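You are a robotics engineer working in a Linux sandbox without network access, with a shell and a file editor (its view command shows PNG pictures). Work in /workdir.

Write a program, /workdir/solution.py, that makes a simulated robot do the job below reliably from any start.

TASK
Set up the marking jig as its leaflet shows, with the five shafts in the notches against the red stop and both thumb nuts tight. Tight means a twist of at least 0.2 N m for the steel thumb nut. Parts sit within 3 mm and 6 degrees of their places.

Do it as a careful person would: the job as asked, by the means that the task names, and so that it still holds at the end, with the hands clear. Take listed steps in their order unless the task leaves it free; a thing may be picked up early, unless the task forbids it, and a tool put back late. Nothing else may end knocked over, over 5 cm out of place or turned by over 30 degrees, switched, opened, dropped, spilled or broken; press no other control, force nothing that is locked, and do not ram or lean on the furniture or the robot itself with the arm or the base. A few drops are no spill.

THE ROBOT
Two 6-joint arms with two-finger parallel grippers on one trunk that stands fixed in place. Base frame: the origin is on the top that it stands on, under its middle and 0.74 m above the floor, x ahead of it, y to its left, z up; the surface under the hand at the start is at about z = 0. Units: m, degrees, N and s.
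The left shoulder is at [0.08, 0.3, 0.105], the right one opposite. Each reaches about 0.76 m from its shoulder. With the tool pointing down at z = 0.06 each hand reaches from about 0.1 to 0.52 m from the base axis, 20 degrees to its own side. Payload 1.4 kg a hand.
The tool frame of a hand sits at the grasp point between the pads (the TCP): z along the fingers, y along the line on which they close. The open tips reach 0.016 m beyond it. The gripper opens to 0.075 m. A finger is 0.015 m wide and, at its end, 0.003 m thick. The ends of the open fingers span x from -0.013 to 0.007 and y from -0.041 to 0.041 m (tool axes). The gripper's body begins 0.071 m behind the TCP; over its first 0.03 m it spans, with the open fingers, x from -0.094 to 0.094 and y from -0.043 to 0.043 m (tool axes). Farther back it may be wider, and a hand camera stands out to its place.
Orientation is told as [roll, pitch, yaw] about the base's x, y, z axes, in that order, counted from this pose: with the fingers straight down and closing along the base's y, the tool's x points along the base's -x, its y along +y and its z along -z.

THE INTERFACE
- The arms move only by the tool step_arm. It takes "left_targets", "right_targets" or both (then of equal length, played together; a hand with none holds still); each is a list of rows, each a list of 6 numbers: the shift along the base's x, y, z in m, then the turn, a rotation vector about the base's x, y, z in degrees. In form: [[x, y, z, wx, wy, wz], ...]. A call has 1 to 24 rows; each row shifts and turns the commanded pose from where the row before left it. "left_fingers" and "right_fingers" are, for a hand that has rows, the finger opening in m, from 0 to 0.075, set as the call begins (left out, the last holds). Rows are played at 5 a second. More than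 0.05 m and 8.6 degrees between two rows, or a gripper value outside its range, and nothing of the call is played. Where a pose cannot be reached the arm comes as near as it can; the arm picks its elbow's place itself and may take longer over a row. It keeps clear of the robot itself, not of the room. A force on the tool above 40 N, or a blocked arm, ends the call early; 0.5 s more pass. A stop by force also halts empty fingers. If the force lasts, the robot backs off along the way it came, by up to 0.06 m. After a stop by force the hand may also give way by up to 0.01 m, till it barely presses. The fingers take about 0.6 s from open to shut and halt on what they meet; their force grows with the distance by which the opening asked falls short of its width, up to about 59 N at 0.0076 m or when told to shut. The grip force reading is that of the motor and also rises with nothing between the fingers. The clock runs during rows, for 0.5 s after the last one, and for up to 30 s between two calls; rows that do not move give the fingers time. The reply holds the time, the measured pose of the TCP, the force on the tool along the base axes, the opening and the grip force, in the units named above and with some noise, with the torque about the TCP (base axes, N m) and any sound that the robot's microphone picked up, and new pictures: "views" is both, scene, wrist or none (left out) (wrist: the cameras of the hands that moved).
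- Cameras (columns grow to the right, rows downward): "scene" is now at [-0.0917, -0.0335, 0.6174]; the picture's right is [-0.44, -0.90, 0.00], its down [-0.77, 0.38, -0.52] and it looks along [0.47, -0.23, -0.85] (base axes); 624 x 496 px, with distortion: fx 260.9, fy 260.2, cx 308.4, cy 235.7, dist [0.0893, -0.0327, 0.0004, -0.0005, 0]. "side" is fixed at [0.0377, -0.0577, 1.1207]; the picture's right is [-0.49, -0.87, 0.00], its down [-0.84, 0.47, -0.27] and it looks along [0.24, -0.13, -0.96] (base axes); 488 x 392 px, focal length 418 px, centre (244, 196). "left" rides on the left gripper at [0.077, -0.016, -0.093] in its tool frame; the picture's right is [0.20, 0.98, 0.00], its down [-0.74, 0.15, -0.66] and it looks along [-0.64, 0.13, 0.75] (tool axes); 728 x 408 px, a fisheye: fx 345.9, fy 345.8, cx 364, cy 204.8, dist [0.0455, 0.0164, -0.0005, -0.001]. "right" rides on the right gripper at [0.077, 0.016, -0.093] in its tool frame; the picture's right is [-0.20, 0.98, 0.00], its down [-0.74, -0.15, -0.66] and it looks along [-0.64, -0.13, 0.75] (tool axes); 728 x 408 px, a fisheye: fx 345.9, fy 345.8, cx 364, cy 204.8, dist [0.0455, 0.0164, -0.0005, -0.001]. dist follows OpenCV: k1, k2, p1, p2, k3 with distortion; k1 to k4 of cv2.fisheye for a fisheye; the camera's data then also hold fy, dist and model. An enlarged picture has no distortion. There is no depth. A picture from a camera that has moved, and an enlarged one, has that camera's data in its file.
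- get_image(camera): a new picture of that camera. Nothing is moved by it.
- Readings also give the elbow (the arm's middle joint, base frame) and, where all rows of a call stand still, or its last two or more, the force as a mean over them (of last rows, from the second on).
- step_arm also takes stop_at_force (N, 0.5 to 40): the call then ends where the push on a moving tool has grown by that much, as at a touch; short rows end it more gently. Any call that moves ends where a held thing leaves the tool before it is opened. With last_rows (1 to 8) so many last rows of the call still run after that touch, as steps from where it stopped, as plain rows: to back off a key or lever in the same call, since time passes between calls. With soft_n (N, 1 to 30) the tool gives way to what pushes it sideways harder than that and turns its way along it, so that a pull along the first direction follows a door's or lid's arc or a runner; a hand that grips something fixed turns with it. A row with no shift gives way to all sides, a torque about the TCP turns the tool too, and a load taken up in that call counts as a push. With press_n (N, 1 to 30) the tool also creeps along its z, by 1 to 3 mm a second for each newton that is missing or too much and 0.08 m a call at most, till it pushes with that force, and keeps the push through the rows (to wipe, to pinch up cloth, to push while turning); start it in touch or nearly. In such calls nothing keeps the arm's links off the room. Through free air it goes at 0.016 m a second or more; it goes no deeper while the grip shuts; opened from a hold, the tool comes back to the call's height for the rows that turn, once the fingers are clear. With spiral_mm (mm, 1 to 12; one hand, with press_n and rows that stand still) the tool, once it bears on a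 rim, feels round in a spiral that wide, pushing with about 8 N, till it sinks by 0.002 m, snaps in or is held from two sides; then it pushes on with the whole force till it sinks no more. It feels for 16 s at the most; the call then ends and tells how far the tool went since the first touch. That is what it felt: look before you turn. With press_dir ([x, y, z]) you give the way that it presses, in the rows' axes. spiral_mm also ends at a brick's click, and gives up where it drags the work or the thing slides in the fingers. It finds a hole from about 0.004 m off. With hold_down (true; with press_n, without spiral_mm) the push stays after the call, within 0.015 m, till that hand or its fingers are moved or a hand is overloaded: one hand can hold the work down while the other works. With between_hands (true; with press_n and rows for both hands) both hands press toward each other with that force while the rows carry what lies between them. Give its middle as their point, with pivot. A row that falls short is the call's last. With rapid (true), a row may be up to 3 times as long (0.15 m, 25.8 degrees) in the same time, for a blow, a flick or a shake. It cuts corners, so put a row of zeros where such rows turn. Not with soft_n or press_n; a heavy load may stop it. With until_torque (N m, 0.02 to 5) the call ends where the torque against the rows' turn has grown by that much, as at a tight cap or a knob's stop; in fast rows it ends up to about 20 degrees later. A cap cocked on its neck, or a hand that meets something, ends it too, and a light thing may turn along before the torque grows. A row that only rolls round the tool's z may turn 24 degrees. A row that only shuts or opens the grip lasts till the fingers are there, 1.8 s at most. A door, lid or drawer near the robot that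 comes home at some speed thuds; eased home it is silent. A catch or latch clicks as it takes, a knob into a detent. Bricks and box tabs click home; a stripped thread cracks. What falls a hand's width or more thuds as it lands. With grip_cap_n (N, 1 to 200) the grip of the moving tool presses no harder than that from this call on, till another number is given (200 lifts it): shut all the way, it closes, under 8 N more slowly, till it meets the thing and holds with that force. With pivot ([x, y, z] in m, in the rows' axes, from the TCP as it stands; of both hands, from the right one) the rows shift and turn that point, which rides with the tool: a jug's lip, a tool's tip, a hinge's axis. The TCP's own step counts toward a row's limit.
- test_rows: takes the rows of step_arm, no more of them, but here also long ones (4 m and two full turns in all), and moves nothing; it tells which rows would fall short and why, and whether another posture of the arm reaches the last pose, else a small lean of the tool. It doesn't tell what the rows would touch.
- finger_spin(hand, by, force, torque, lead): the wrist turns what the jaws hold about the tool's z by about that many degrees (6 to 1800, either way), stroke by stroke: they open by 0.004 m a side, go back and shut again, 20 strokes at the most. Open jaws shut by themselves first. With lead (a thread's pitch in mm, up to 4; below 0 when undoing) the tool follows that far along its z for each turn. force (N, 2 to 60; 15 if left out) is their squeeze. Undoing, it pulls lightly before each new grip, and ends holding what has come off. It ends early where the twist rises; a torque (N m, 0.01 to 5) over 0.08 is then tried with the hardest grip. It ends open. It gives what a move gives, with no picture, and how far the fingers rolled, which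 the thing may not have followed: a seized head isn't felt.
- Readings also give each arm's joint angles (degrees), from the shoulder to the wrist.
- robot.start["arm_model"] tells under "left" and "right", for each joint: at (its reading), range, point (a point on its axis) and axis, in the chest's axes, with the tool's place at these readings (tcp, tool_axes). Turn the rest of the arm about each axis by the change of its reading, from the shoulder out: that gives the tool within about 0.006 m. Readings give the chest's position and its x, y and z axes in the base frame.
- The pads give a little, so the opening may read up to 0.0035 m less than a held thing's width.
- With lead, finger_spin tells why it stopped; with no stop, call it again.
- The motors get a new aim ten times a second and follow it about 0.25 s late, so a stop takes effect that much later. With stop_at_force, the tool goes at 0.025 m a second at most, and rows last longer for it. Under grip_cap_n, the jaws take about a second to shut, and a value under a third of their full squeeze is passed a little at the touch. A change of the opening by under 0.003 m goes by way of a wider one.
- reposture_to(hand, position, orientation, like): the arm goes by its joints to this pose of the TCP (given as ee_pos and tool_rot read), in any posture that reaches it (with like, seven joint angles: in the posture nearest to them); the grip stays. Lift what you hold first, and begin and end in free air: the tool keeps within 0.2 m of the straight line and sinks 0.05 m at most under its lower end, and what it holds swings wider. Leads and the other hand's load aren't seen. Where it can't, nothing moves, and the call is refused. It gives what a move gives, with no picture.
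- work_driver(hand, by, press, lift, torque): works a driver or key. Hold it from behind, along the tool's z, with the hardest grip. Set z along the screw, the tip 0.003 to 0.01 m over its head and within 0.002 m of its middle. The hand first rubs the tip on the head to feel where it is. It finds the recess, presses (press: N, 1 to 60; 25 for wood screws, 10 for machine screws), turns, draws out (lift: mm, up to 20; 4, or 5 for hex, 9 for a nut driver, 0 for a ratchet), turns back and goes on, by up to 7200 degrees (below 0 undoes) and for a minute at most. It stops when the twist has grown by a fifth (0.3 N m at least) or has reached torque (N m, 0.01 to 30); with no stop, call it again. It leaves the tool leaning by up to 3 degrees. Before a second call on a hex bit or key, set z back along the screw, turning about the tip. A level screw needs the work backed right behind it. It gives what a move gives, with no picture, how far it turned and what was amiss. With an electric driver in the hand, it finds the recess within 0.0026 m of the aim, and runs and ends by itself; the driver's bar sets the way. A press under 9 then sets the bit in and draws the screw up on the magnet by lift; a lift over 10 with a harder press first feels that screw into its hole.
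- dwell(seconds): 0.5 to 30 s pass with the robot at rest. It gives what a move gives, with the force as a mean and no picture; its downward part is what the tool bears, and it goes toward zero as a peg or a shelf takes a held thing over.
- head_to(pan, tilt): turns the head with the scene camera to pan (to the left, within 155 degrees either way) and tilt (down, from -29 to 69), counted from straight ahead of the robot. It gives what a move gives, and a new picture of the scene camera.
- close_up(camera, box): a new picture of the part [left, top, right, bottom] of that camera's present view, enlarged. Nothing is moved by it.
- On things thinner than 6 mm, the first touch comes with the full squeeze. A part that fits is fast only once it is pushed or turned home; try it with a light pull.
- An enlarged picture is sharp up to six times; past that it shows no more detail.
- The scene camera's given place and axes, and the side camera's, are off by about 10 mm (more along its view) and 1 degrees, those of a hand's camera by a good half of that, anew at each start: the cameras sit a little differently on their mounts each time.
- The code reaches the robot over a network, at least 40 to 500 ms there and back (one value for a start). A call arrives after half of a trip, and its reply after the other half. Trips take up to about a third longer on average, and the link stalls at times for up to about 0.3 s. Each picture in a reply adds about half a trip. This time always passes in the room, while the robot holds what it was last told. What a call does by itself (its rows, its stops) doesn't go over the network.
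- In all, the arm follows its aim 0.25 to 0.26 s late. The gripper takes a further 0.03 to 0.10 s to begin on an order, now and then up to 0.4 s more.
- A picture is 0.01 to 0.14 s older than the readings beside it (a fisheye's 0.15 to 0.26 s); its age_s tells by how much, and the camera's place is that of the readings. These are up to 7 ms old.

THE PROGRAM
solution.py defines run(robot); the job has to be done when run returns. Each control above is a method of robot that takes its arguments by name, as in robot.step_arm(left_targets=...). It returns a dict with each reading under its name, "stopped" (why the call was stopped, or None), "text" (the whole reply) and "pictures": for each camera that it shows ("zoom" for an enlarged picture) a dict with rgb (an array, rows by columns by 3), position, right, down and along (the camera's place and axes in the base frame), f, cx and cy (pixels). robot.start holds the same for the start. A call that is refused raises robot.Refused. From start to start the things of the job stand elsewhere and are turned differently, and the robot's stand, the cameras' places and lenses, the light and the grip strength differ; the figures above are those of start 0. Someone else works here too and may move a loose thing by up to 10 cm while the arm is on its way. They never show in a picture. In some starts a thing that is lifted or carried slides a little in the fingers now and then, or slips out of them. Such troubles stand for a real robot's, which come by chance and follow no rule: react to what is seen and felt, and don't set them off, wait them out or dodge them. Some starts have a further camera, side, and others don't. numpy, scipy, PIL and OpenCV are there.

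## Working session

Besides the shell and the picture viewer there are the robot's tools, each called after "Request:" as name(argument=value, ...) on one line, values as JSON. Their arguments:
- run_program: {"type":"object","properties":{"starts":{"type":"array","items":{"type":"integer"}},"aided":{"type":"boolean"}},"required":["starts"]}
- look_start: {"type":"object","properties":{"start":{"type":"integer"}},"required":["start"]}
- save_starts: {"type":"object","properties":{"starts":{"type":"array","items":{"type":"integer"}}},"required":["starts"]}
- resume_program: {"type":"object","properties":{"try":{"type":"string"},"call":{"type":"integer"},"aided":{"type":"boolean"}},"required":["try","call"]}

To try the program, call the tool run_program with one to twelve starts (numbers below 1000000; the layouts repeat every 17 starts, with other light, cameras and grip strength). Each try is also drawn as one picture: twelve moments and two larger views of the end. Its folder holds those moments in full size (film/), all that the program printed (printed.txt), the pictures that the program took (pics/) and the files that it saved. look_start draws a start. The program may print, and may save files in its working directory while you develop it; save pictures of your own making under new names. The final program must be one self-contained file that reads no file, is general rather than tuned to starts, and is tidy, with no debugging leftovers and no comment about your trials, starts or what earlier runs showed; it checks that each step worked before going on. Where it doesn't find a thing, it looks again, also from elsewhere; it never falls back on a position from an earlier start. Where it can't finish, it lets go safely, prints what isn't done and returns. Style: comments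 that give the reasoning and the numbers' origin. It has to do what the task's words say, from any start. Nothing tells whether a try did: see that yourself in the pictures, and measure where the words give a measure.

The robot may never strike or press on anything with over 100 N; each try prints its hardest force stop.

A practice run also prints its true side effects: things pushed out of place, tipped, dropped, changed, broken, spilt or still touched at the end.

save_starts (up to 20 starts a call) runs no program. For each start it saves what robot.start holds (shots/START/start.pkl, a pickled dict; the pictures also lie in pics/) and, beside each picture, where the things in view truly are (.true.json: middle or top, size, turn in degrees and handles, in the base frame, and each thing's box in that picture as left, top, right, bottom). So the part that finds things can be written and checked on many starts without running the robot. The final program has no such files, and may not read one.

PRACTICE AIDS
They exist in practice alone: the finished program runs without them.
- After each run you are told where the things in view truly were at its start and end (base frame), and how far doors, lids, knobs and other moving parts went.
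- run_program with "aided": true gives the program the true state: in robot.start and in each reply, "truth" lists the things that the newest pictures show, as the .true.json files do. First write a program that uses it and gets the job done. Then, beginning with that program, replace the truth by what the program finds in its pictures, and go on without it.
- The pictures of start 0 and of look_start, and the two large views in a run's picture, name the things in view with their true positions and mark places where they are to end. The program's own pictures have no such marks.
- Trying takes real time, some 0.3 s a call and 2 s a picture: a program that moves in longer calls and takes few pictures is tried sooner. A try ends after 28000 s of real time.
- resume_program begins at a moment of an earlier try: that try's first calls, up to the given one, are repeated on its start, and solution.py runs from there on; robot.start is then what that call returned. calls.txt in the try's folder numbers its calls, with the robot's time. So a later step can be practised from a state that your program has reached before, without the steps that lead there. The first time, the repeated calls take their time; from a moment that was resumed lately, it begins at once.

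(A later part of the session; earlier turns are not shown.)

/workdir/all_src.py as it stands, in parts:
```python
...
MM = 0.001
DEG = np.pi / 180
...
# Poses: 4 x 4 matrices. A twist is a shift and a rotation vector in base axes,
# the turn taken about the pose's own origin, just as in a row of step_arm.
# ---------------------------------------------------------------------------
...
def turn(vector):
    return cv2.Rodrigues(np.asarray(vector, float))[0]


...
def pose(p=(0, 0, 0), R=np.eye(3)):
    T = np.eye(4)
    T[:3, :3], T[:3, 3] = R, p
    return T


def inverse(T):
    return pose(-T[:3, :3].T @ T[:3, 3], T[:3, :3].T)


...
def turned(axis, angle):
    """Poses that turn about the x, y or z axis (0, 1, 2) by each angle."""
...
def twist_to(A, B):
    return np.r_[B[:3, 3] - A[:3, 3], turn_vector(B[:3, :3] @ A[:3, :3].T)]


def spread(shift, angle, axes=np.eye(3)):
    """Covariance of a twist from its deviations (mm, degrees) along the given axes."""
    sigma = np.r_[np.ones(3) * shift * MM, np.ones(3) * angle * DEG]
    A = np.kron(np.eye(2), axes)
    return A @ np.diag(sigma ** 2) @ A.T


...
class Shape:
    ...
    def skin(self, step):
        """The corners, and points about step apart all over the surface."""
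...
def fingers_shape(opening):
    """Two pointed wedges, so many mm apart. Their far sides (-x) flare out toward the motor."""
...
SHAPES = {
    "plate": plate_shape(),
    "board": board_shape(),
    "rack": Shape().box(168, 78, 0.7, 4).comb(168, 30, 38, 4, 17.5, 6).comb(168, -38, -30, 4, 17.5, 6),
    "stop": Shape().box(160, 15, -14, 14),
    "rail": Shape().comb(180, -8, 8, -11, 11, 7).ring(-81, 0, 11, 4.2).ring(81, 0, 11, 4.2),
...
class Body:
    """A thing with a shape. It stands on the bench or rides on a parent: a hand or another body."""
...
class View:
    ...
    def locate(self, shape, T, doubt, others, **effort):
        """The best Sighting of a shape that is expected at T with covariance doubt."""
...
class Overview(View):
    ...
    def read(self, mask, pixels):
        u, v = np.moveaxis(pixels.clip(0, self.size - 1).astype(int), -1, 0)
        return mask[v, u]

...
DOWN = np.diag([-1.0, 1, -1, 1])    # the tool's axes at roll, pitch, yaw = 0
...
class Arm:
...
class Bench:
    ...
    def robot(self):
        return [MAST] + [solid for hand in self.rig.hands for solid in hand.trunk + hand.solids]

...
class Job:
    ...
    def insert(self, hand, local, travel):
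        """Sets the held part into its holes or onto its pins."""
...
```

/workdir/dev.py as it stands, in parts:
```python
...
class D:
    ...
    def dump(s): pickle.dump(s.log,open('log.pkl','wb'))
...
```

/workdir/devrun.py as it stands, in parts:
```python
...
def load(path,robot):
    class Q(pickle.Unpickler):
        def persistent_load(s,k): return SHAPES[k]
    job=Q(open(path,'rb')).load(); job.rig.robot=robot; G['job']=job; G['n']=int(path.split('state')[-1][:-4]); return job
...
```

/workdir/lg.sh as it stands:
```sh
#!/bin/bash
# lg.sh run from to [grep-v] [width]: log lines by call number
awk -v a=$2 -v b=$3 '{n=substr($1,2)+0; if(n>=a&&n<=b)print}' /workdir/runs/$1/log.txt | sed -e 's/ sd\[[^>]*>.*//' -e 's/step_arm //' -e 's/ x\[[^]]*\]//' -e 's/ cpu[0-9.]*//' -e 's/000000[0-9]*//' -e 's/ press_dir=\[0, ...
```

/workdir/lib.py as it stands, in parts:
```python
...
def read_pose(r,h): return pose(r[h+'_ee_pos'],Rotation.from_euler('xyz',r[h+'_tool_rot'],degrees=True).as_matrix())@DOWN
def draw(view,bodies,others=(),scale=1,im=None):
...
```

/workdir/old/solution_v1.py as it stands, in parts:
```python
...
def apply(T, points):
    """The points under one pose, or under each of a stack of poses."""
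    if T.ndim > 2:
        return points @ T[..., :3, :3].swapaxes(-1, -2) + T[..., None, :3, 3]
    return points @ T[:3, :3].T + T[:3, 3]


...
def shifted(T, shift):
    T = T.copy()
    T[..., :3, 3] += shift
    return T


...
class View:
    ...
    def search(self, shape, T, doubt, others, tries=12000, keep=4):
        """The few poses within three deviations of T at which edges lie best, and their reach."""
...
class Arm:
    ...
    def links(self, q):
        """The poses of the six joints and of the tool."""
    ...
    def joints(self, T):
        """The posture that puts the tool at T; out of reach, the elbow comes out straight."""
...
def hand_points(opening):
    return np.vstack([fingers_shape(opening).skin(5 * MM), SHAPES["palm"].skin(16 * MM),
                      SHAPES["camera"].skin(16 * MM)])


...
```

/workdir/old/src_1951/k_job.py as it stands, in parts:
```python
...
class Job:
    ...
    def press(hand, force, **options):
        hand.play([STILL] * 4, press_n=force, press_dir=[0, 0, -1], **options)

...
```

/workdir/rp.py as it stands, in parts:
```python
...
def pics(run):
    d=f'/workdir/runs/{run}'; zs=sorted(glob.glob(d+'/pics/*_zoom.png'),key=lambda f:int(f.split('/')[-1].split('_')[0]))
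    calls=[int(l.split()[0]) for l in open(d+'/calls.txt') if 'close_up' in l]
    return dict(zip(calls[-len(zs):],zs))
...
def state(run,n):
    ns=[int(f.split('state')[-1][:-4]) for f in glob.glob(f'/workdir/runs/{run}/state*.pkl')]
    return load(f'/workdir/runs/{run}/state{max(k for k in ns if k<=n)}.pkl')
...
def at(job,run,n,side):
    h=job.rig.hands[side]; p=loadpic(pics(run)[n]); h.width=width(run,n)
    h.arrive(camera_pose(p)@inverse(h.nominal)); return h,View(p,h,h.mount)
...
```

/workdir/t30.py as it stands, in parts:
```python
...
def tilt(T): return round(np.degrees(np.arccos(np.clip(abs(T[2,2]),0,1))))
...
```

Request:
run_program(starts=[4])

```text
start 4: the program ran to its end; ended at 0 s after 6 calls; force stops 0; side effects: none; picture: runs/016_start4/film.png
truly, at the start (base frame, m): jig plate middle [0.257, 0.047, 0.033], turned 178.0 degrees; locating dowel middle [0.398, 0.398, 0.021], turned -82.0 degrees; brass sleeve middle [0.502, 0.336, 0.016], turned -37.0 degrees; notched rail middle [0.346, -0.199, 0.011], turned 113.0 degrees; locating dowel middle [0.453, 0.405, 0.021], turned -82.0 degrees; brass sleeve middle [0.322, 0.437, 0.016], turned -153.0 degrees; notched rail middle [0.114, -0.139, 0.011], turned -56.0 degrees; red stop middle [0.438, -0.18, 0.014], turned -96.0 degrees; clamp bar middle [0.431, 0.037, 0.006], turned -83.0 degrees; steel shaft middle [0.29, 0.365, 0.02], turned -94.0 degrees; steel shaft middle [0.288, 0.333, 0.02], turned -94.0 degrees; steel shaft middle [0.169, 0.283, 0.006], turned 49.0 degrees; steel shaft middle [0.283, 0.269, 0.02], turned -94.0 degrees; steel shaft middle [0.178, 0.179, 0.006], turned -139.0 degrees; steel thumb nut middle [0.395, 0.243, 0.011], turned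 149.0 degrees; steel thumb nut middle [0.469, 0.29, 0.024], turned 98.0 degrees
truly, at the end (base frame, m): jig plate middle [0.257, 0.047, 0.033], turned 178.0 degrees; locating dowel middle [0.398, 0.398, 0.021], turned -82.0 degrees; brass sleeve middle [0.502, 0.336, 0.016], turned -37.0 degrees; notched rail middle [0.346, -0.199, 0.011], turned 113.0 degrees; locating dowel middle [0.453, 0.405, 0.021], turned -82.0 degrees; brass sleeve middle [0.322, 0.437, 0.016], turned -153.0 degrees; notched rail middle [0.114, -0.139, 0.011], turned -56.0 degrees; red stop middle [0.438, -0.18, 0.014], turned -96.0 degrees; clamp bar middle [0.431, 0.037, 0.006], turned -83.0 degrees; steel shaft middle [0.29, 0.365, 0.02], turned -94.0 degrees; steel shaft middle [0.288, 0.333, 0.02], turned -94.0 degrees; steel shaft middle [0.169, 0.283, 0.006], turned 49.0 degrees; steel shaft middle [0.283, 0.269, 0.02], turned -94.0 degrees; steel shaft middle [0.178, 0.179, 0.006], turned -139.0 degrees; steel thumb nut middle [0.395, 0.243, 0.011], turned 149.0 degrees; steel thumb nut middle [0.469, 0.29, 0.024], turned 98.0 degrees
 robot's body; short by 0.006 m and 0.0 degrees; no clear posture reaches the last pose from here; it does with the tool turned by [1.0, 15.0, -1.0] degrees about the base axes)", 'left hand would fall short': "row 9, 10 (row 9: the arm would meet the robot's body; short by 0.006 m and 0.0 degrees; no clear posture reaches the last pose from here; it does with the tool turned by [1.0, 15.0, -1.0] degrees about the base axes)"}
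0.1735 0.175 -20 [-43. -11. 140.  49.   1.  23.] {'stopped': None, 'text': 'every row is in reach', 'every row is in reach': ''}
0.1735 0.175 -80 [-53. -12. 140.  49.  -1. -27.] {'stopped': None, 'text': 'every row is in reach', 'every row is in reach': ''}
0.19 0.3 0 [  0. -21. 146.  52.  -0.   0.] {'stopped': None, 'text': "left hand would fall short: row 3, 4, 5, 6, 7, 8, 9, 10 (row 3: the arm would meet the robot's body; short by 0.004 m and 0.0 degrees; no clear posture reaches the last pose from here; it does with the tool turned by [-21.0, 21.0, -1.0] degrees about the base axes)", 'left hand would fall short': "row 3, 4, 5, 6, 7, 8, 9, 10 (row 3: the arm would meet the robot's body; short by 0.004 m and 0.0 degrees; no clear posture reaches the last pose from here; it does with the tool turned by [-21.0, 21.0, -1.0] degrees about the base axes)"}
0.16 0.3 0 [  0. -29. 151.  56.  -0.   0.] {'stopped': None, 'text': "left hand would fall short: row 1, 2, 3, 4, 5, 6, 7, 8, 9, 10 (row 1: the arm would meet the robot's body; short by 0.009 m and 0.0 degrees; no clear posture reaches the last pose from here; it does with the tool turned by [21.0, 21.0, 1.0] degrees about the base axes)", 'left hand would fall short': "row 1, 2, 3, 4, 5, 6, 7, 8, 9, 10 (row 1: the arm would meet the robot's body; short by 0.009 m and 0.0 degrees; no clear posture reaches the last pose from here; it does with the tool turned by [21.0, 21.0, 1.0] degrees about the base axes)"}
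0.22 0.3 0 [  0. -13. 141.  49.  -0.   0.] {'stopped': None, 'text': "left hand would fall short: row 7, 8, 9, 10 (row 7: the arm would meet the robot's body; short by 0.007 m and 0.0 degrees; no clear posture reaches the last pose from here; it does with the tool turned by [-11.0, 11.0, -1.0] degrees about the base axes)", 'left hand would fall short': "row 7, 8, 9, 10 (row 7: the arm would meet the robot's body; short by 0.007 m and 0.0 degrees; no clear posture reaches the last pose from here; it does with the tool turned by [-11.0, 11.0, -1.0] degrees about the base axes)"}
```

```bash
cd /workdir && cat > solution.py <<'EOF'
import sys; sys.path.insert(0,'/workdir')
from lib import *
import pickle,re
def run(robot):
    r=robot.start; out=[]; rng=np.random.default_rng(1)
    def row(A,B): return (twist_to(A,B)/[1,1,1,DEG,DEG,DEG]).tolist()
    for k in range(420):
        name,side=(('left',1),('right',-1))[k%2]; arm=Arm(side); T0=read_pose(r,name)
        z=rng.uniform(.012,.13); tilt=rng.uniform(0,40)*DEG*(k%3>0); az=rng.uniform(0,2*np.pi)
        if k<300:
            a=rng.uniform(-85,70)*DEG*side; d=np.array([np.cos(a),np.sin(a),0]); p=arm.base+.27*d+z*Z; step=-.008*d; sw=a
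        else:
            a=rng.uniform(-10,80)*DEG*side; d=np.array([np.cos(a),np.sin(a),0]); p=.22*d+z*Z; step=-.008*d; e=.1*d-arm.base; sw=np.arctan2(e[1],e[0])
        R=turn(tilt*np.array([np.cos(az),np.sin(az),0]))@turn(Z*(sw+rng.uniform(-105,105)*DEG))
        A=pose(p,R)@DOWN; mid=pose(arm.base+[.3,0,.15])@DOWN
        t=robot.test_rows(**{name+'_targets':[row(T0,A)]+[[*step,0,0,0]]*23})['text']
        out.append((side,A,step,t))
    pickle.dump(out,open('limits.pkl','wb'))
EOF
```

```text
(no output)
```

Request:
run_program(starts=[4], aided=true)

```text
start 4: the program ran to its end; ended at 27 s after 420 calls; force stops 0; side effects: none; picture: runs/017_start4/film.png
truly, at the start (base frame, m): jig plate middle [0.257, 0.047, 0.033], turned 178.0 degrees; locating dowel middle [0.398, 0.398, 0.021], turned -82.0 degrees; brass sleeve middle [0.502, 0.336, 0.016], turned -37.0 degrees; notched rail middle [0.346, -0.199, 0.011], turned 113.0 degrees; locating dowel middle [0.453, 0.405, 0.021], turned -82.0 degrees; brass sleeve middle [0.322, 0.437, 0.016], turned -153.0 degrees; notched rail middle [0.114, -0.139, 0.011], turned -56.0 degrees; red stop middle [0.438, -0.18, 0.014], turned -96.0 degrees; clamp bar middle [0.431, 0.037, 0.006], turned -83.0 degrees; steel shaft middle [0.29, 0.365, 0.02], turned -94.0 degrees; steel shaft middle [0.288, 0.333, 0.02], turned -94.0 degrees; steel shaft middle [0.169, 0.283, 0.006], turned 49.0 degrees; steel shaft middle [0.283, 0.269, 0.02], turned -94.0 degrees; steel shaft middle [0.178, 0.179, 0.006], turned -139.0 degrees; steel thumb nut middle [0.395, 0.243, 0.011], turned 149.0 degrees; steel thumb nut middle [0.469, 0.29, 0.024], turned 98.0 degrees
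truly, at the end (base frame, m): jig plate middle [0.257, 0.047, 0.033], turned 178.0 degrees; locating dowel middle [0.398, 0.398, 0.021], turned -82.0 degrees; brass sleeve middle [0.502, 0.336, 0.016], turned -37.0 degrees; notched rail middle [0.346, -0.199, 0.011], turned 113.0 degrees; locating dowel middle [0.453, 0.405, 0.021], turned -82.0 degrees; brass sleeve middle [0.322, 0.437, 0.016], turned -153.0 degrees; notched rail middle [0.114, -0.139, 0.011], turned -56.0 degrees; red stop middle [0.438, -0.18, 0.014], turned -96.0 degrees; clamp bar middle [0.431, 0.037, 0.006], turned -83.0 degrees; steel shaft middle [0.29, 0.365, 0.02], turned -94.0 degrees; steel shaft middle [0.288, 0.333, 0.02], turned -94.0 degrees; steel shaft middle [0.169, 0.283, 0.006], turned 49.0 degrees; steel shaft middle [0.283, 0.269, 0.02], turned -94.0 degrees; steel shaft middle [0.178, 0.179, 0.006], turned -139.0 degrees; steel thumb nut middle [0.395, 0.243, 0.011], turned 149.0 degrees; steel thumb nut middle [0.469, 0.29, 0.024], turned 98.0 degrees
```

```bash
cd /workdir && cp old/solution_v1.py solution.py; cat > t33.py <<'EOF'
from lib import *
import pickle,re
D=pickle.load(open('runs/017_start4/limits.pkl','rb'))
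why=collections.Counter(); S=[]
for k,(side,A,step,t) in enumerate(D):
    m=re.search(r'\(row (\d+): ([^;]*);',t)
    why[(k<300,m[2] if m else t[:30])]+=1
    if m and 'body' in m[2] and int(m[1])>1:
        n=int(m[1]); S.append((k<300,side,shifted(A,step*(n-1.5))))
print(why)
arm=Arm(1)
pts=hand_points(40)
rows=[]
for tur,side,T in S:
    a=Arm(side); q=a.joints(T); L=a.links(q)
    c=a.base if tur else np.array([.012,0,0])
    P=apply(T,pts); r=np.linalg.norm((P-c)[:,:2],axis=1); i=r.argmin()
    rows.append((tur,side,*(q/DEG),T[2,3]*1e3,r[i]*1e3,P[i,2]*1e3,*(pts[i]*1e3)))
rows=np.array(rows); np.set_printoptions(precision=0)
for tur in (1,0):
    R=rows[rows[:,0]==tur]; print(len(R),'nearest r percentiles',np.percentile(R[:,9],[0,5,25,50,75,95,100])); print(R[np.argsort(-R[:,9])][:14,1:])
pickle.dump(S,open('limits_b.pkl','wb'))
EOF
python3 t33.py
```

```text
Counter({(True, "the arm would meet the robot's body"): 256, (False, "the arm would meet the robot's body"): 108, (True, 'joint 4 at its end (1 is at the shoulder)'): 23, (True, 'every row is in reach'): 19, (False, 'joint 6 at its end (1 is at the shoulder)'): 7, (False, 'joint 4 at its end (1 is at the shoulder)'): 4, (True, 'joint 6 at its end (1 is at the shoulder)'): 2, (False, 'every row is in reach'): 1})
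251 nearest r percentiles [  1.   5.  29.  48.  67.  85. 237.]
[[  -1.   77.   22.  106.   74.  -30.  -97.   22.  237.   70.    7.  -43.  -48.]
 [   1.  -88.    6.  100.   74.   -0.  -38.  117.  172.  242.   96.  -42. -125.]
 [  -1.   78.  -22.  144.   58.   -0.   84.   30.  115.  156.  -27.   45. -126.]
 [   1.   79.   -4.  134.   71.    2.   80.   35.  111.   28.   -4.   23.   16.]
 [  -1.   48.  -18.  146.   58.   26.   99.   12.  111.   80.  -15.   45.  -66.]
 [   1.   88.    5.  126.   78.   -7.   50.   60.  110.   56.    7.   23.   16.]
 [   1.  -66.  -25.  136.   69.   -0.   78.   71.  109.  271.   -7.   45. -200.]
 [  -1.   67.  -23.  139.   64.   -0.  -69.   55.  108.  255.    8.  -45. -200.]
 [  -1.   45.  -23.  147.   56.   -0.  -83.   21.  107.  221.  -22.  -45. -200.]
 [  -1.   72.  -30.  144.   66.   -0.   84.   48.   90.  174.  -27.   45. -126.]
 [  -1.  -30.  -21.  140.   73.  -23.  -89.   48.   86.   97.    7.  -43.  -48.]
 [  -1.   77.  -25.  136.   69.   -0.   52.   72.   85.  197.   52.   42. -125.]
 [  -1.  -24.  -29.  148.   60.   -0.   72.   27.   85.  227.   -7.   45. -200.]
 [  -1.   73.  -19.  125.   88.    8.   69.  109.   85.  167.    7.   43.  -48.]]
78 nearest r percentiles [ 0.  2.  5.  9. 22. 43. 57.]
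[[   1.  -77.   31.   94.   65.  -22.  -35.   14.   57.    9.   -4.  -23.   16.]
 [  -1.   78.   23.  102.   60.    9.   -2.   22.   49.   76.    7.   43.  -48.]
 [   1.  -78.   29.  104.   74.   -3.   17.   21.   47.  139.   23.  -42. -125.]
 [   1.  -78.   15.  109.   55.   -5.   17.   35.   43.  108.   37.  -42.  -69.]
 [  -1.   80.   20.  107.   53.   -0.  -14.   15.   43.  140.   37.   42. -125.]
 [  -1.   80.    0.  119.   61.   -0.  -45.   61.   42.  261.    8.   45. -200.]
 [  -1.   80.    1.  118.   61.   -0.  -43.   63.   42.  263.    8.   45. -200.]
 [   1.  -83.    5.  121.   58.   -0.   27.   35.   40.  232.  -22.  -45. -200.]
 [   1.  -82.   11.  110.   59.   -0.    7.   47.   39.  217.  -15.  -45. -170.]
 [   1.  -85.   18.  102.   60.   -0.  -12.   46.   38.  112.  -15.  -45.  -66.]
 [   1.  -99.  -10.  135.   49.   35.   84.   40.   38.   91.    8.  -45.  -66.]
 [  -1.   81.   -4.  126.   58.   -0.  -70.   49.   35.  174.   23.   42. -125.]
 [  -1.   76.   13.  106.   64.   21.   -1.   66.   34.   64.   -8.   24.   11.]
 [  -1.   80.    1.  120.   59.   -0.  -54.   54.   33.  179.   23.   42. -125.]]
```

```bash
cd /workdir && cat > t34.py <<'EOF'
from lib import *
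import pickle
from scipy.optimize import minimize
S=[s for s in pickle.load(open('limits_b.pkl','rb')) if s[0]]
def seg(P,a,b):
    d=b-a; t=np.clip((P-a)@d/(d@d),0,1); return np.linalg.norm(P-a-t[:,None]*d,axis=1),t
parts={'fing':fingers_shape(75).skin(5*MM),'palm':SHAPES['palm'].skin(8*MM),'cam':SHAPES['camera'].skin(8*MM)}
rows=[]
for _,side,T in S:
    a=Arm(side); q=a.joints(T); L=a.links(q)
    if q[0]*side<-65*DEG: continue
    r=[side,*(q/DEG),T[2,3]*1e3]
    for k,p in parts.items():
        P=apply(T,p); d1,_=seg(P,a.base,a.base+.105*Z); d2,t=seg(P,L[1][:3,3],L[2][:3,3]); r+=[d1.min()*1e3,d2.min()*1e3,t[d2.argmin()]*264]
    rows.append(r)
R=np.array(rows); np.set_printoptions(precision=0)
print(len(R)); 
d1=R[:,[8,11,14]].min(1); d2=R[:,[9,12,15]].min(1)
print('turret',np.percentile(d1,[0,5,25,50,75,95,100]),'upper',np.percentile(d2,[0,5,25,50,75,95,100]))
print(R[np.argsort(-d2)][:16]); print(R[np.argsort(d2)][:8])
EOF
python3 t34.py
```

```text
224
turret [ 3. 19. 49. 61. 65. 74. 99.] upper [ 1.  5. 25. 39. 46. 53. 84.]
[[  1.  88.   5. 126.  78.  -7.  50.  60.  94.  84.   7. 129. 103.  39. 129.  98.  56.]
 [ -1.  42. -24. 155.  38.  23. -58.  19. 105. 102.   0.  99.  81.   0. 101.  84.   0.]
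 [ -1.  48. -18. 146.  58.  26.  99.  12.  94.  81.   0. 111.  92.   0. 116. 101.   0.]
 [  1.  79.  -4. 134.  71.   2.  80.  35.  95.  79.   0. 120. 100.   0. 125. 107.   2.]
 [ -1.  45. -23. 147.  56.  -0. -83.  21.  91.  76.   0. 107.  87.   0. 115.  97.   0.]
 [ -1. -97. -19. 155.  42.  40. -48.  37.  94.  92.   0.  86.  68.   0.  84.  70.   6.]
 [ -1. -81. -20. 137.  62.  -0. -42.  52.  97.  78.   0. 108.  88.   0.  78.  66.   6.]
 [ -1. -78. -18. 143.  55.  -0. -43.  26.  96.  78.   0. 106.  86.   0.  78.  65.   0.]
 [  1.  78. -23. 140.  63.  -0.  50.  48.  82.  62.   0.  95.  76.   0.  83.  68.   0.]
 [ -1.   7. -33. 149.  60.   2.  84.  30.  71.  56.   0.  86.  66.   0.  96.  79.   0.]
 [  1. 108. -48. 153.  59. -33.  46.  78.  67.  57.   0.  67.  55.   0.  70.  59.  13.]
 [ -1. -24. -29. 148.  60.  -0.  72.  27.  68.  53.   0.  85.  66.   0.  89.  71.   0.]
 [ -1.  16. -34. 146.  64.  -2. -80.  45.  72.  53.   0.  88.  68.   0.  95.  77.   0.]
 [ -1. -76. -22. 135.  67.  -0. -35.  71.  99.  79.   0. 108.  89.   0.  65.  51.  27.]
 [ -1.  -5. -35. 143.  68.   5. -77.  67.  70.  51.   0.  88.  69.   0.  96.  81.   0.]
 [  1. -15. -48. 153.  59. -34. -86.  45.  64.  53.   0.  70.  51.   0.  73.  54.   0.]]
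[[  1.  43. -30. 138.  72.  -0.  16.  73.  83.  64.   0.  88.  71.   0.  37.   1.  54.]
 [ -1.  -6. -17. 143.  60. -14. -22.  27. 106.  88.   0. 105.  86.   0.  17.   1.   8.]
 [  1.  15. -33. 151.  62. -23.  10.  39.  61.  51.   0.  62.  42.   0.  12.   1.  41.]
 [ -1. -33. -15. 144.  64.   6. -10.  31.  69.  69.   0.  87.  68.   0.  14.   2.  44.]
 [  1.  72. -39. 141.  65.  -7.  14.  76.  93.  74.   0.  92.  74.   0.  14.   3.  34.]
 [  1.  22. -37. 151.  44.  -1.  18.  35. 122. 105.   0. 105.  87.   0.  19.   3.   2.]
 [  1.  -3. -33. 148.  60. -11.  12.  37.  80.  62.   0.  78.  58.   0.   3.   3.   0.]
 [  1. -42. -63. 137.  76. -20.  -6. 128.  80.  63.   0.  83.  72.   0.  30.   3.  52.]]
```

```bash
cd /workdir && grep -B7 -A2 'LET_GO' runs/015_start0/log.txt | grep 'step_arm' | sed -e 's/step_arm //' -e 's/ press_dir=\[0, 0, -1\]//' -e 's/\[0.0 0.0 0.0 0.0 0.0 0.0\]//' | cut -c1-150 | head -24; grep -h 'stop@plate' runs/015_start4/log.txt | tail -4 | cut -c1-220;  grep -h 'TRUE' runs/015_start4/log.txt | grep dowel | tail -12 | cut -c60-220 | grep -n . | sed -n '1,12p'
```

```text
[44 62s]   .  r2[0.1 0.0 -1.8 0.0 -0.1 -0.0] ->[257.9 -295.7 36.4][-0.9 1.4 7.3] F[0 -0 1] M[0.04 0.03 -0.01] w6.6 
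[45 64s]   . press_n=5 r4 ->[258.5 -295.3 35.5][-0.9 1.2 7.3] F[1 -2 9] M[0.03 0.17 0.10] w6.6 
[47 66s]   . right_fingers=0.018000000000000002 r3 ->[257.5 -295.6 33.0][-0.9 1.2 7.4] F[0 -1 1] M[0.02 0.11 0.04] w17.6 
[72 114s]   . press_n=10 spiral_mm=4 r4 ->[252.8 -202.5 39.1][0.4 13.8 75.7] F[0 2 1] M[-0.07 0.02 -0.03] w6.9 STOPPED stopped in row 4 (right hand): 
[73 116s]   . press_n=5 r4 ->[253.1 -202.1 38.4][0.3 13.8 75.7] F[0 2 5] M[-0.10 0.06 -0.01] w6.9 
[75 119s]   . right_fingers=0.018000000000000002 r3 ->[254.8 -200.8 37.1][0.0 13.3 75.7] F[0 0 1] M[-0.08 0.05 0.00] w17.7 
[94 159s]   .  r3[-0.1 0.1 -12.3 0.0 -0.0 -0.0] ->[253.4 -245.0 35.2][-2.6 -2.9 85.2] F[1 -0 -0] M[0.00 0.02 -0.04] w14.5 
[95 160s]   . press_n=5 r4 ->[253.9 -244.8 33.8][-2.6 -2.9 85.2] F[0 -1 4] M[0.40 0.00 0.01] w14.5 
[97 163s]   . right_fingers=0.025 r3 ->[255.1 -245.4 33.3][-3.2 -2.9 85.2] F[1 0 3] M[0.04 0.13 0.03] w24.8 
[119 211s]   . press_n=5 r4 ->[290.0 -250.9 34.4][-2.4 -2.5 85.2] F[0 -0 3] M[0.29 0.02 0.00] w15.8 
[121 214s]   . right_fingers=0.026000000000000002 r3 ->[290.8 -250.9 33.0][-2.7 -2.6 85.3] F[-0 0 2] M[-0.01 0.06 0.00] w25.9 
[143 257s]   . press_n=5 r4 ->[338.0 -256.8 34.9][-3.3 -2.0 85.4] F[1 0 4] M[0.17 0.03 0.03] w15.7 
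[145 260s]   . right_fingers=0.026000000000000002 r3 ->[337.9 -256.5 33.6][-3.1 -1.7 85.5] F[-0 -0 0] M[0.02 0.11 -0.03] w25.5 
[163 291s]   .  r9[-0.4 -0.8 -41.0 -0.1 -0.2 0.0] ->[306.4 -368.3 47.3][-0.3 -5.0 -1.9] F[-0 0 0] M[0.00 0.07 -0.02] w16.9 
[164 293s]   . press_n=5 r4 ->[306.5 -368.2 47.0][-0.3 -5.1 -1.8] F[1 -0 5] M[0.00 0.08 0.02] w16.9 
[166 296s]   . right_fingers=0.028 r3 ->[306.8 -368.1 45.9][-0.3 -5.0 -1.8] F[1 -0 3] M[0.02 0.09 -0.01] w28.0 
[188 331s]   . press_n=5 r4 ->[320.5 -145.9 45.9][3.9 -2.4 -9.5] F[1 1 5] M[-0.11 0.00 0.00] w16.7 
[190 334s]   . right_fingers=0.028 r3 ->[317.5 -147.2 42.9][3.6 -2.0 -9.5] F[-0 0 1] M[-0.01 0.06 0.03] w28.0 
[207 365s]   .  r2[-2.8 -0.2 0.4 -0.1 0.7 0.2] ->[312.3 -324.2 54.6][1.0 -4.5 -5.0] F[-1 0 -1] M[0.00 0.00 0.00] w10.9 
[208 366s]   .  r2[2.1 -0.8 1.6 -0.1 -0.4 -0.1] ->[313.3 -325.3 54.4][1.0 -4.4 -5.0] F[-1 -0 0] M[0.01 0.00 -0.01] w10.9 
[209 368s]   .  r3[-6.8 0.3 -3.9 -0.0 -0.2 -0.0] ->[308.3 -325.5 51.5][1.0 -4.9 -5.0] F[1 -0 1] M[-0.03 0.01 0.03] w10.9 
[210 369s]   .  r3[-0.7 -0.2 -7.5 0.0 0.2 -0.0] ->[307.9 -325.6 50.4][1.0 -5.3 -5.0] F[-1 0 3] M[-0.02 -0.09 -0.02] w10.9 
[211 371s]   . right_fingers=0.022 r3 ->[307.4 -325.9 48.4][1.0 -4.9 -5.1] F[1 0 1] M[0.04 0.07 0.02] w21.8 
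[212 372s]   .  r3[0.6 0.8 37.7 -0.0 -0.1 -0.2] ->[304.7 -325.4 79.5][0.9 -4.4 -5.1] F[0 0 -1] M[0.00 -0.08 0.03] w21.8 
[80 122s]   look tool[438.9 -173.6 45.5] held[-1.9 -0.0 11.3] z[0.01 -0.01 -1.00] stop@plate[-190.0 220.2 34.5] x[-0.066 -0.998 0.008] z[-0.005 0.008 1.000] TRUE[-188.8 220.5 35.0] tilt1
[82 128s]   look tool[250.0 -4.1 102.8] held[-1.8 0.0 11.3] z[0.01 -0.01 -1.00] stop@plate[0.7 57.9 91.5] x[-1.000 0.003 -0.002] z[-0.002 -0.024 1.000] TRUE[1.0 58.1 92.0] tilt1
[84 132s]   look tool[250.0 -3.2 69.6] held[-1.8 0.0 11.3] z[0.01 -0.01 -1.00] stop@plate[0.5 56.9 58.4] x[-1.000 0.001 0.007] z[0.007 -0.010 1.000] TRUE[1.0 57.1 59.0] tilt1
[94 145s]   look tool[251.0 1.6 70.5] stop@plate[-0.2 53.2 29.1] x[-1.000 0.005 0.010] z[0.010 -0.001 1.000] TRUE[0.1 53.0 30.0] tilt0
1:-356.6 21.4] x[0.173 -0.985 -0.002] z[-0.000 -0.002 1.000] TRUE[-128.7 -355.7 21.0] tilt0
2:356.7 21.4] x[0.172 -0.985 -0.003] z[0.001 -0.003 1.000] TRUE[-128.7 -355.7 21.0] tilt0
3:z[-0.01 0.01 -1.00] dowel@plate[-127.6 -357.3 46.5] x[0.163 -0.987 -0.013] z[-0.006 -0.014 1.000] TRUE[-128.7 -354.7 46.0] tilt1
4:[0.00 0.01 -1.00] dowel@plate[-45.3 58.9 76.6] x[-0.770 -0.637 0.021] z[0.031 -0.005 0.999] TRUE[-44.1 58.5 77.0] tilt2
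5:[0.01 0.01 -1.00] dowel@plate[-47.3 52.4 40.7] x[-0.766 -0.643 0.010] z[0.018 -0.005 1.000] TRUE[-45.9 52.4 41.0] tilt1
6:9 22.2] x[-0.707 -0.707 0.002] z[0.002 0.001 1.000] TRUE[-44.9 52.5 22.0] tilt0
7:-367.0 20.9] x[0.172 -0.985 -0.002] z[0.000 -0.002 1.000] TRUE[-183.4 -363.6 21.0] tilt0
8:367.0 20.9] x[0.172 -0.985 -0.003] z[0.001 -0.003 1.000] TRUE[-183.4 -363.6 21.0] tilt0
9:z[-0.01 0.01 -1.00] dowel@plate[-181.4 -366.7 43.4] x[0.170 -0.985 -0.014] z[-0.012 -0.017 1.000] TRUE[-183.5 -362.6 44.0] tilt0
10:0.00 0.01 -1.00] dowel@plate[45.2 54.3 73.1] x[-0.995 -0.095 0.002] z[0.003 -0.011 1.000] TRUE[46.2 53.6 74.0] tilt1
11:0.01 0.01 -1.00] dowel@plate[46.0 53.1 39.1] x[-0.995 -0.095 -0.000] z[0.001 -0.010 1.000] TRUE[47.2 52.7 40.0] tilt1
12:22.7] x[-1.000 0.000 0.002] z[0.002 0.001 1.000] TRUE[45.2 52.6 22.0] tilt0
```

```bash
cd /workdir && python3 - <<'EOF'
import cv2,numpy as np,glob
fs=sorted(glob.glob('runs/015_start4/k*.jpg')); ns=[int(f[-8:-4]) for f in fs]; print([n for n in ns if 60<n<125])
ims=[cv2.imread(f'runs/015_start4/k{n:04d}.jpg') for n in (94,250)]
cv2.imwrite('v/m1.png',np.hstack(ims))
EOF
./lg.sh 015_start4 77 94 'orient\|see [^s]\|see s[hl]' 200
```

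```text
[64, 67, 72, 74, 80, 82, 84, 91, 94, 96, 98, 104, 106, 108, 119, 122, 124]
[77] .  r2[0.6 -1.7 -1.9 0.2 0.5 0.1] ->[438.4 -176.1 24.6][-2.9 -3.4 85.8] F[-2 0 -0] M[-0.01 0.02 -0.04] w25.2 
[78] . f=0.0 r3 ->[438.6 -175.9 24.2][-2.6 -3.3 85.8] F[-2 -0 -1] M[-0.02 -0.06 0.02] w14.6 
[79] .  r7[-0.3 0.5 32.8 0.0 -0.1 -0.0] ->[437.2 -175.7 45.8][-2.0 -3.2 85.8] F[-0 1 -3] M[0.01 -0.05 0.01] w14.6 
[80] see stop* s0.90 n249 z0.9 off[0.6 0.2 -0.3 0.5 0.6 0.2]
[80] INSERT
[80] look tool[438.9 -173.6 45.5] held[-1.9 -0.0 11.3] z[0.01 -0.01 -1.00] stop@plate[-190.0 220.2 34.5] z[-0.005 0.008 1.000] TRUE[-188.8 220.5 35.0] tilt1
[81] .  r16[-198.4 174.6 55.8 1.0 7.8 -86.2] ->[241.9 1.5 106.0][2.3 0.3 -0.5] F[1 2 -1] M[0.05 0.00 0.01] w14.6 
[82] see stop* s0.93 n248 z0.3 off[-0.0 0.0 -0.0 -0.0 0.1 -0.0]
[82] look tool[250.0 -4.1 102.8] held[-1.8 0.0 11.3] z[0.01 -0.01 -1.00] stop@plate[0.7 57.9 91.5] z[-0.002 -0.024 1.000] TRUE[1.0 58.1 92.0] tilt1
[83] .  r4[2.4 5.7 -36.8 1.3 -0.3 0.5] ->[242.5 3.3 72.7][3.3 -0.2 -0.4] F[0 0 -1] M[0.01 -0.01 -0.01] w14.6 
[84] see stop* s0.92 n248 z0.1 off[0.0 0.0 0.0 -0.0 -0.0 0.0]
[84] look tool[250.0 -3.2 69.6] held[-1.8 0.0 11.3] z[0.01 -0.01 -1.00] stop@plate[0.5 56.9 58.4] z[0.007 -0.010 1.000] TRUE[1.0 57.1 59.0] tilt1
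[85] .  r2[2.7 4.9 0.9 0.9 -0.1 0.0] ->[244.5 6.9 72.5][4.2 -0.4 -0.2] F[1 2 0] M[-0.07 0.02 0.06] w14.6 
[86] .  r2[-0.7 -1.8 -1.3 -0.6 0.5 -0.6] ->[244.6 6.1 71.5][4.0 -0.1 -0.5] F[-1 -1 -1] M[-0.02 -0.02 0.02] w14.6 
[87] .  r2[-0.9 0.6 -0.4 -0.0 0.1 0.1] ->[244.3 6.3 71.4][4.0 -0.1 -0.5] F[1 1 -1] M[0.02 0.00 0.02] w14.6 
[88] .  r3[-0.1 -0.1 -14.5 0.2 -0.1 0.0] ->[243.6 6.7 58.0][3.9 0.0 -0.6] F[-0 1 -1] M[0.02 -0.02 0.02] w14.6 
[89] .  r3[0.0 0.2 -14.3 -0.0 0.0 -0.0] ->[243.5 6.9 44.0][3.9 0.0 -0.6] F[-0 -0 -1] M[0.00 -0.06 -0.02] w14.6 
[90] . press_n=5 r4 ->[243.8 7.1 43.6][4.0 0.0 -0.6] F[0 0 4] M[-0.12 -0.25 0.01] w14.6 
[91] see stop* s0.93 n197 z0.1 off[0.0 0.0 -0.0 0.0 -0.0 0.0]
[91] LET_GO
[91] look tool[250.6 0.4 40.8] plate@plate[0.0 0.0 0.0] z[-0.000 0.000 1.000] TRUE[0.0 0.0 33.0] tilt0
[92] . f=0.025 r3 ->[243.4 7.4 43.6][4.1 0.1 -0.6] F[1 0 2] M[-0.10 0.03 -0.01] w24.8 
[93] .  r3[-0.0 -0.3 39.2 0.2 -0.4 0.2] ->[243.8 7.5 73.6][4.1 0.0 -0.6] F[0 -1 -0] M[0.01 -0.07 0.00] w24.8 
[93] CONFIRM
[94] see stop s0.95 n252 z1.1 off[0.2 -0.2 -1.0 -0.1 -0.6 -0.3]
[94] SITS True 1.8
[94] SAVED leg
[94] LEG rail right cost0.3 last=True from[114 -135 12] tilt0 to[253 34 27] tilt0 grip[-1 0 7]
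[94] look tool[251.0 1.6 70.5] stop@plate[-0.2 53.2 29.1] z[0.010 -0.001 1.000] TRUE[0.1 53.0 30.0] tilt0
```

View /workdir/v/m1.png

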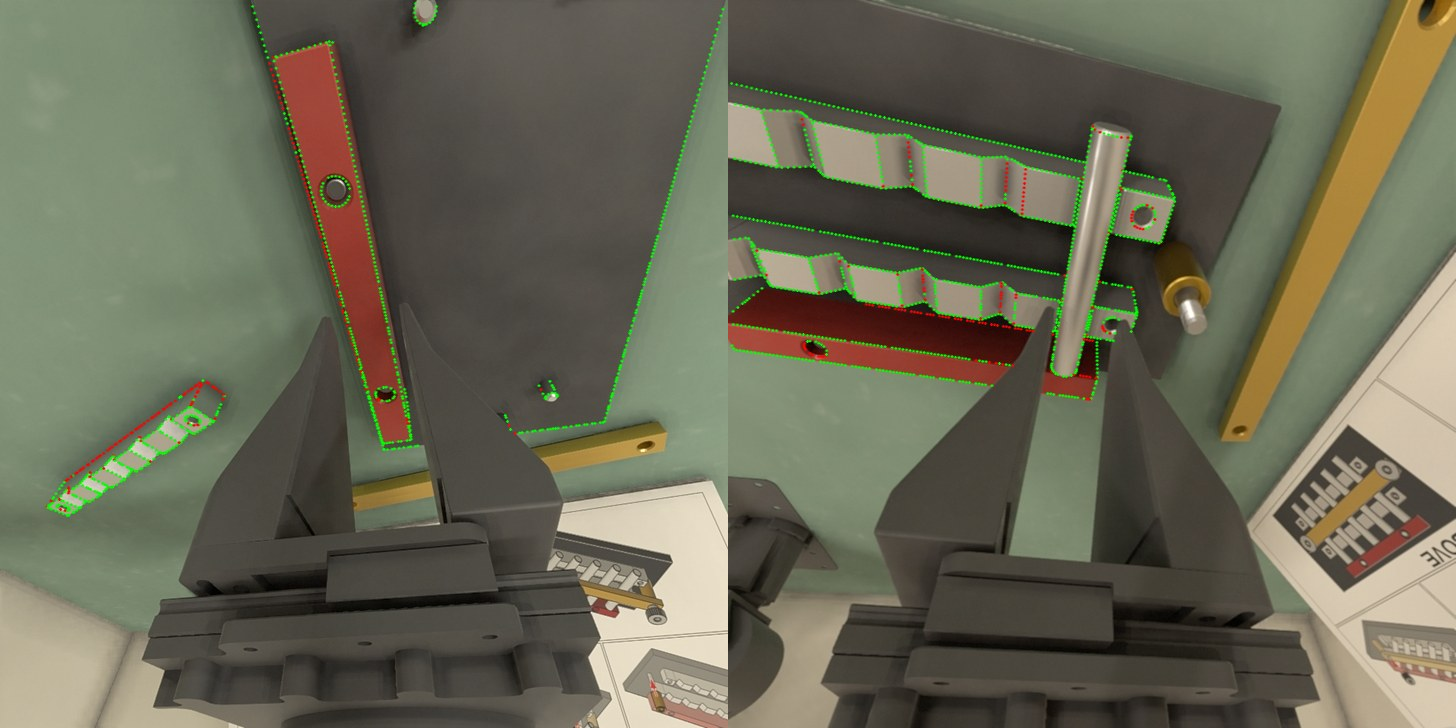

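```bash
cd /workdir && export OMP_NUM_THREADS=1 && cat > t35.py <<'EOF'
from rp import *
import sys
cases={'015_start3':[30,32,34,44,50],'015_start0':[35,38,40,46,62,65,67,74],'015_start9':[32,34,36,101,103,105],'015_start2':[32,34,36,71,74,76],'015_start10':[32,58,60],'015_start7':[31,33,35],'015_start5':[30,32,34,52,54,56]}
models={'old':Shape().rod(0,0,-17,17,4,(1,1)),'16':Shape().rod(0,0,-16.4,16.4,4,(.4,.4)),'15.5':Shape().rod(0,0,-15.9,15.9,4,(.4,.4)),'16r':Shape().rod(0,0,-16.4,16.4,3.8,(.4,.4))}
ims=[]; tot=collections.defaultdict(list)
for run,ns in cases.items():
    P=pics(run); L=open(f'runs/{run}/log.txt').read().split('\n')
    for n in ns:
        if n not in P: continue
        leg=[l for l in L if 'LEG' in l and int(l[1:].split()[0])<=n][-1]; side=int('right' in leg)
        job=state(run,n); b=job.bench
        part=min(b.all('dowel'),key=lambda p:np.linalg.norm(p.at*1e3-np.array(re.search(r'from\[(.*?)\]',leg)[1].split(),float)))
        # the grasp call: first f=0.0 after the leg
        n0=int(leg[1:].split()[0]); g=[l for l in L if 'fingers=0.0 ' in l and int(l[1:].split()[0])>n0][0]
        lk=[l for l in L if 'look tool' in l and n0<int(l[1:].split()[0])<int(g[1:].split()[0])][-1]
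        grip=np.array(re.search(r'grip\[(.*?)\]',leg)[1].split(),float); tilt=float(re.search(r'tilt(\d+)',leg)[1])
        h,v=at(job,run,n,side); t=f'{run[9:]}:{n} tilt{tilt:.0f}'
        best=None
        for name,shape in models.items():
            res=[]
            for sg in ([1] if tilt<4 else [1,-1]):
              for u,w,zz in ([(-1,8,10)] if grip[2]<21 else [(1,12,12)]):
                G=pose((0,0,zz*MM))@turned(1,sg*tilt*DEG)@DOWN@pose((-u*MM,0,-w*MM)); T=h.T@inverse(G)
                d=spread((1.2,.6,1.2),(1.5,1.5,1),h.T[:3,:3]); s=v.locate(shape,T,d,h.solids)
                f=v.locate(shape,T,d+spread((1.2,.3,1.2),(.5,5,.5),h.T[:3,:3])+spread((0,0,4),0),h.solids); res.append((s.merit,s,f,T))
            _,s,f,T=max(res,key=lambda r:r[0]); o=lambda s:np.round(h.T[:3,:3].T@(s.T[:3,3]-T[:3,3])*1e3,1)
            tot[name].append(s.support)
            if name in('old','16'): t+=f' | {name} s{s.support:.2f} {o(s)} far{f.support:.2f} {o(f)}'
            if name=='16':
                B=Body('dowel',s.T); B.shape=shape; im=draw(v,[B],h.solids,2)[560:860,600:840]; ims.append(im)
        print(t)
print({k:round(np.mean(v),3) for k,v in tot.items()})
while len(ims)%8: ims.append(ims[0]*0)
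cv2.imwrite('v/m1.png',np.vstack([np.hstack(ims[i:i+8]) for i in range(0,len(ims),8)]))
EOF
python3 t35.py
```

```text
3:30 tilt1 | old s0.52 [-1.6  0.1 -1.3] far0.63 [ 2.4 -0.6  9.4] | 16 s0.55 [-1.6  0.1 -1.1] far0.52 [-0.8 -0.1 -2.1]
3:32 tilt1 | old s0.78 [-1.6  0.1 -1.2] far0.77 [-0.8 -0.  -2.4] | 16 s0.77 [-1.6  0.2 -1. ] far0.77 [-1.1  0.1 -1.7]
3:34 tilt1 | old s0.80 [-1.5  0.1 -1.2] far0.71 [-0.2 -0.3 -0.6] | 16 s0.78 [-1.5  0.1 -1.1] far0.78 [-1.   0.  -1.8]
3:44 tilt1 | old s0.54 [-0.2  0.2 -0.2] far0.68 [ 0.2 -0.5 -6.3] | 16 s0.51 [-0.2  0.1 -0.1] far0.62 [-0.5 -0.2  2.4]
3:50 tilt1 | old s0.44 [-1.4  0.4 -1.3] far0.69 [-1.5 -0.3 -6.2] | 16 s0.44 [-1.4  0.5 -1.2] far0.63 [-0.9  0.2 -9.6]
0:35 tilt7 | old s0.68 [-0.4 -0.3 -0.3] far0.71 [2.4 0.4 5.8] | 16 s0.59 [-0.5 -0.3 -0.3] far0.74 [2.8 0.4 5.1]
0:38 tilt7 | old s0.52 [-0.3 -0.2 -0.1] far0.58 [ 0.7 -0.1  2.5] | 16 s0.43 [-0.3 -0.2 -0.1] far0.72 [ 1.3 -0.5  2.6]
0:40 tilt7 | old s0.73 [ 2.  -0.9  1. ] far0.85 [ 2.2 -0.8  4.8] | 16 s0.69 [ 2.1 -0.9  1. ] far0.86 [ 2.2 -0.8  4.9]
0:46 tilt7 | old s0.63 [ 0.8 -1.1 -0.3] far0.83 [ 1.9 -1.2  1.5] | 16 s0.49 [ 1.2 -1.   0.2] far0.84 [ 1.5 -1.2  2.2]
0:62 tilt23 | old s0.84 [1.2 0.  0.5] far0.78 [ 1.3 -0.4  0.4] | 16 s0.85 [1.2 0.1 0.5] far0.74 [ 1.4 -0.5  0.3]
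0:65 tilt23 | old s0.43 [-0.6  0.5  0.2] far0.44 [-1.2  0.5  1.8] | 16 s0.42 [-0.6  0.5  0.2] far0.44 [-1.2  0.5  1.7]
0:67 tilt23 | old s0.66 [2.1 0.2 1. ] far0.68 [ 0.9 -0.3  2.3] | 16 s0.67 [2.1 0.2 1. ] far0.69 [ 0.9 -0.4  2.3]
0:74 tilt23 | old s0.44 [0.2 0.8 0.9] far0.64 [-1.5  0.1  0.7] | 16 s0.53 [-0.4  0.5  0.3] far0.63 [-1.5  0.1  0.7]
9:32 tilt0 | old s0.35 [-0.7  0.7 -1.1] far0.69 [ 2.6 -0.4  4. ] | 16 s0.55 [0.6 0.3 0.2] far0.54 [2.9 0.  6.3]
9:34 tilt0 | old s0.84 [0.6 0.4 0.1] far0.78 [-0.2  0.1 -0.3] | 16 s0.84 [0.5 0.4 0.3] far0.73 [1.4 0.3 3.1]
9:36 tilt0 | old s0.61 [-1.1  0.4 -0.9] far0.64 [ 0.8 -0.2  1.2] | 16 s0.63 [0.6 0.3 0.2] far0.73 [ 1.  -0.4  2.3]
9:101 tilt0 | old s0.45 [-0.  -0.3 -0.1] far0.59 [ 2.5 -0.3 10.2] | 16 s0.51 [ 0.  -0.2 -0.2] far0.57 [ 0.3 -0.1 -0.5]
9:103 tilt0 | old s0.67 [-0.7 -0.1 -0.3] far0.71 [-0.3  0.2 -0.7] | 16 s0.65 [-0.6  0.  -0.1] far0.63 [-0.6  0.3 -0. ]
9:105 tilt0 | old s0.64 [-0.4  0.1 -0.4] far0.73 [-0.6 -0.1 -1.7] | 16 s0.62 [-0.4  0.1 -0.1] far0.62 [1.4 0.4 2.5]
2:32 tilt15 | old s0.64 [1.  0.1 0.7] far0.60 [0.2 0.1 2.4] | 16 s0.65 [1.  0.1 0.8] far0.62 [0.3 0.1 2.1]
2:34 tilt15 | old s0.62 [ 1.1 -0.   0.5] far0.62 [0.  0.3 2.4] | 16 s0.61 [ 1.2 -0.1  0.5] far0.60 [-0.2  0.3  2.8]
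2:36 tilt15 | old s0.78 [1.3 0.1 0.6] far0.78 [1.  0.3 1.1] | 16 s0.77 [1.3 0.1 0.6] far0.78 [0.7 0.3 1.7]
2:71 tilt15 | old s0.60 [-1.  -0.2 -0.8] far0.70 [-0.9 -1.   8.2] | 16 s0.66 [-1.  -0.1 -0.7] far0.71 [-0.7 -1.   8.2]
2:74 tilt15 | old s0.75 [-0.9  0.2 -1. ] far0.77 [ 0.1 -0.1 -2.4] | 16 s0.76 [-0.9  0.  -0.7] far0.67 [-0.1 -0.1 -1.4]
2:76 tilt15 | old s0.78 [-0.9  0.1 -0.9] far0.78 [ 0.7 -0.2  0.5] | 16 s0.75 [-0.8  0.1 -1.1] far0.83 [ 0.9 -0.4  0.9]
10:58 tilt15 | old s0.69 [0.1 0.1 0.1] far0.69 [0.1 0.1 0.1] | 16 s0.68 [0.1 0.  0.1] far0.69 [-0.1  0.1  0.4]
10:60 tilt15 | old s0.67 [0.  0.1 0. ] far0.77 [1.3 0.6 1.3] | 16 s0.66 [ 0.   0.1 -0. ] far0.77 [1.  0.6 1.9]
5:30 tilt8 | old s0.72 [ 1.  -0.1  0.3] far0.69 [ 0.8 -0.3  1.6] | 16 s0.67 [ 1.  -0.2  0.3] far0.65 [ 1.3 -0.3  0.7]
5:32 tilt8 | old s0.70 [0.2 0.1 0.2] far0.76 [-0.8  0.3 -2.8] | 16 s0.62 [0.2 0.2 0.2] far0.67 [-0.2  0.2  1.4]
5:34 tilt8 | old s0.68 [ 0.4 -0.   0.3] far0.68 [ 0.3 -0.   0.8] | 16 s0.67 [0.4 0.  0.6] far0.67 [-0.2 -0.1  1.4]
5:52 tilt23 | old s0.48 [-0.6 -0.4 -0.9] far0.47 [ 1.8 -0.3  2.5] | 16 s0.48 [ 2.1 -0.1  1. ] far0.48 [ 1.9 -0.2  1.6]
5:54 tilt23 | old s0.84 [ 2.  -0.1  1.9] far0.82 [ 1.5 -0.3  2.7] | 16 s0.81 [ 2.  -0.1  1.8] far0.80 [ 1.5 -0.3  2.8]
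5:56 tilt23 | old s0.81 [ 2.  -0.1  1.9] far0.82 [ 1.5 -0.3  2.7] | 16 s0.77 [ 1.8 -0.   1.2] far0.76 [ 1.6 -0.3  2.6]
{'old': np.float64(0.647), '16': np.float64(0.639), '15.5': np.float64(0.642), '16r': np.float64(0.656)}
```

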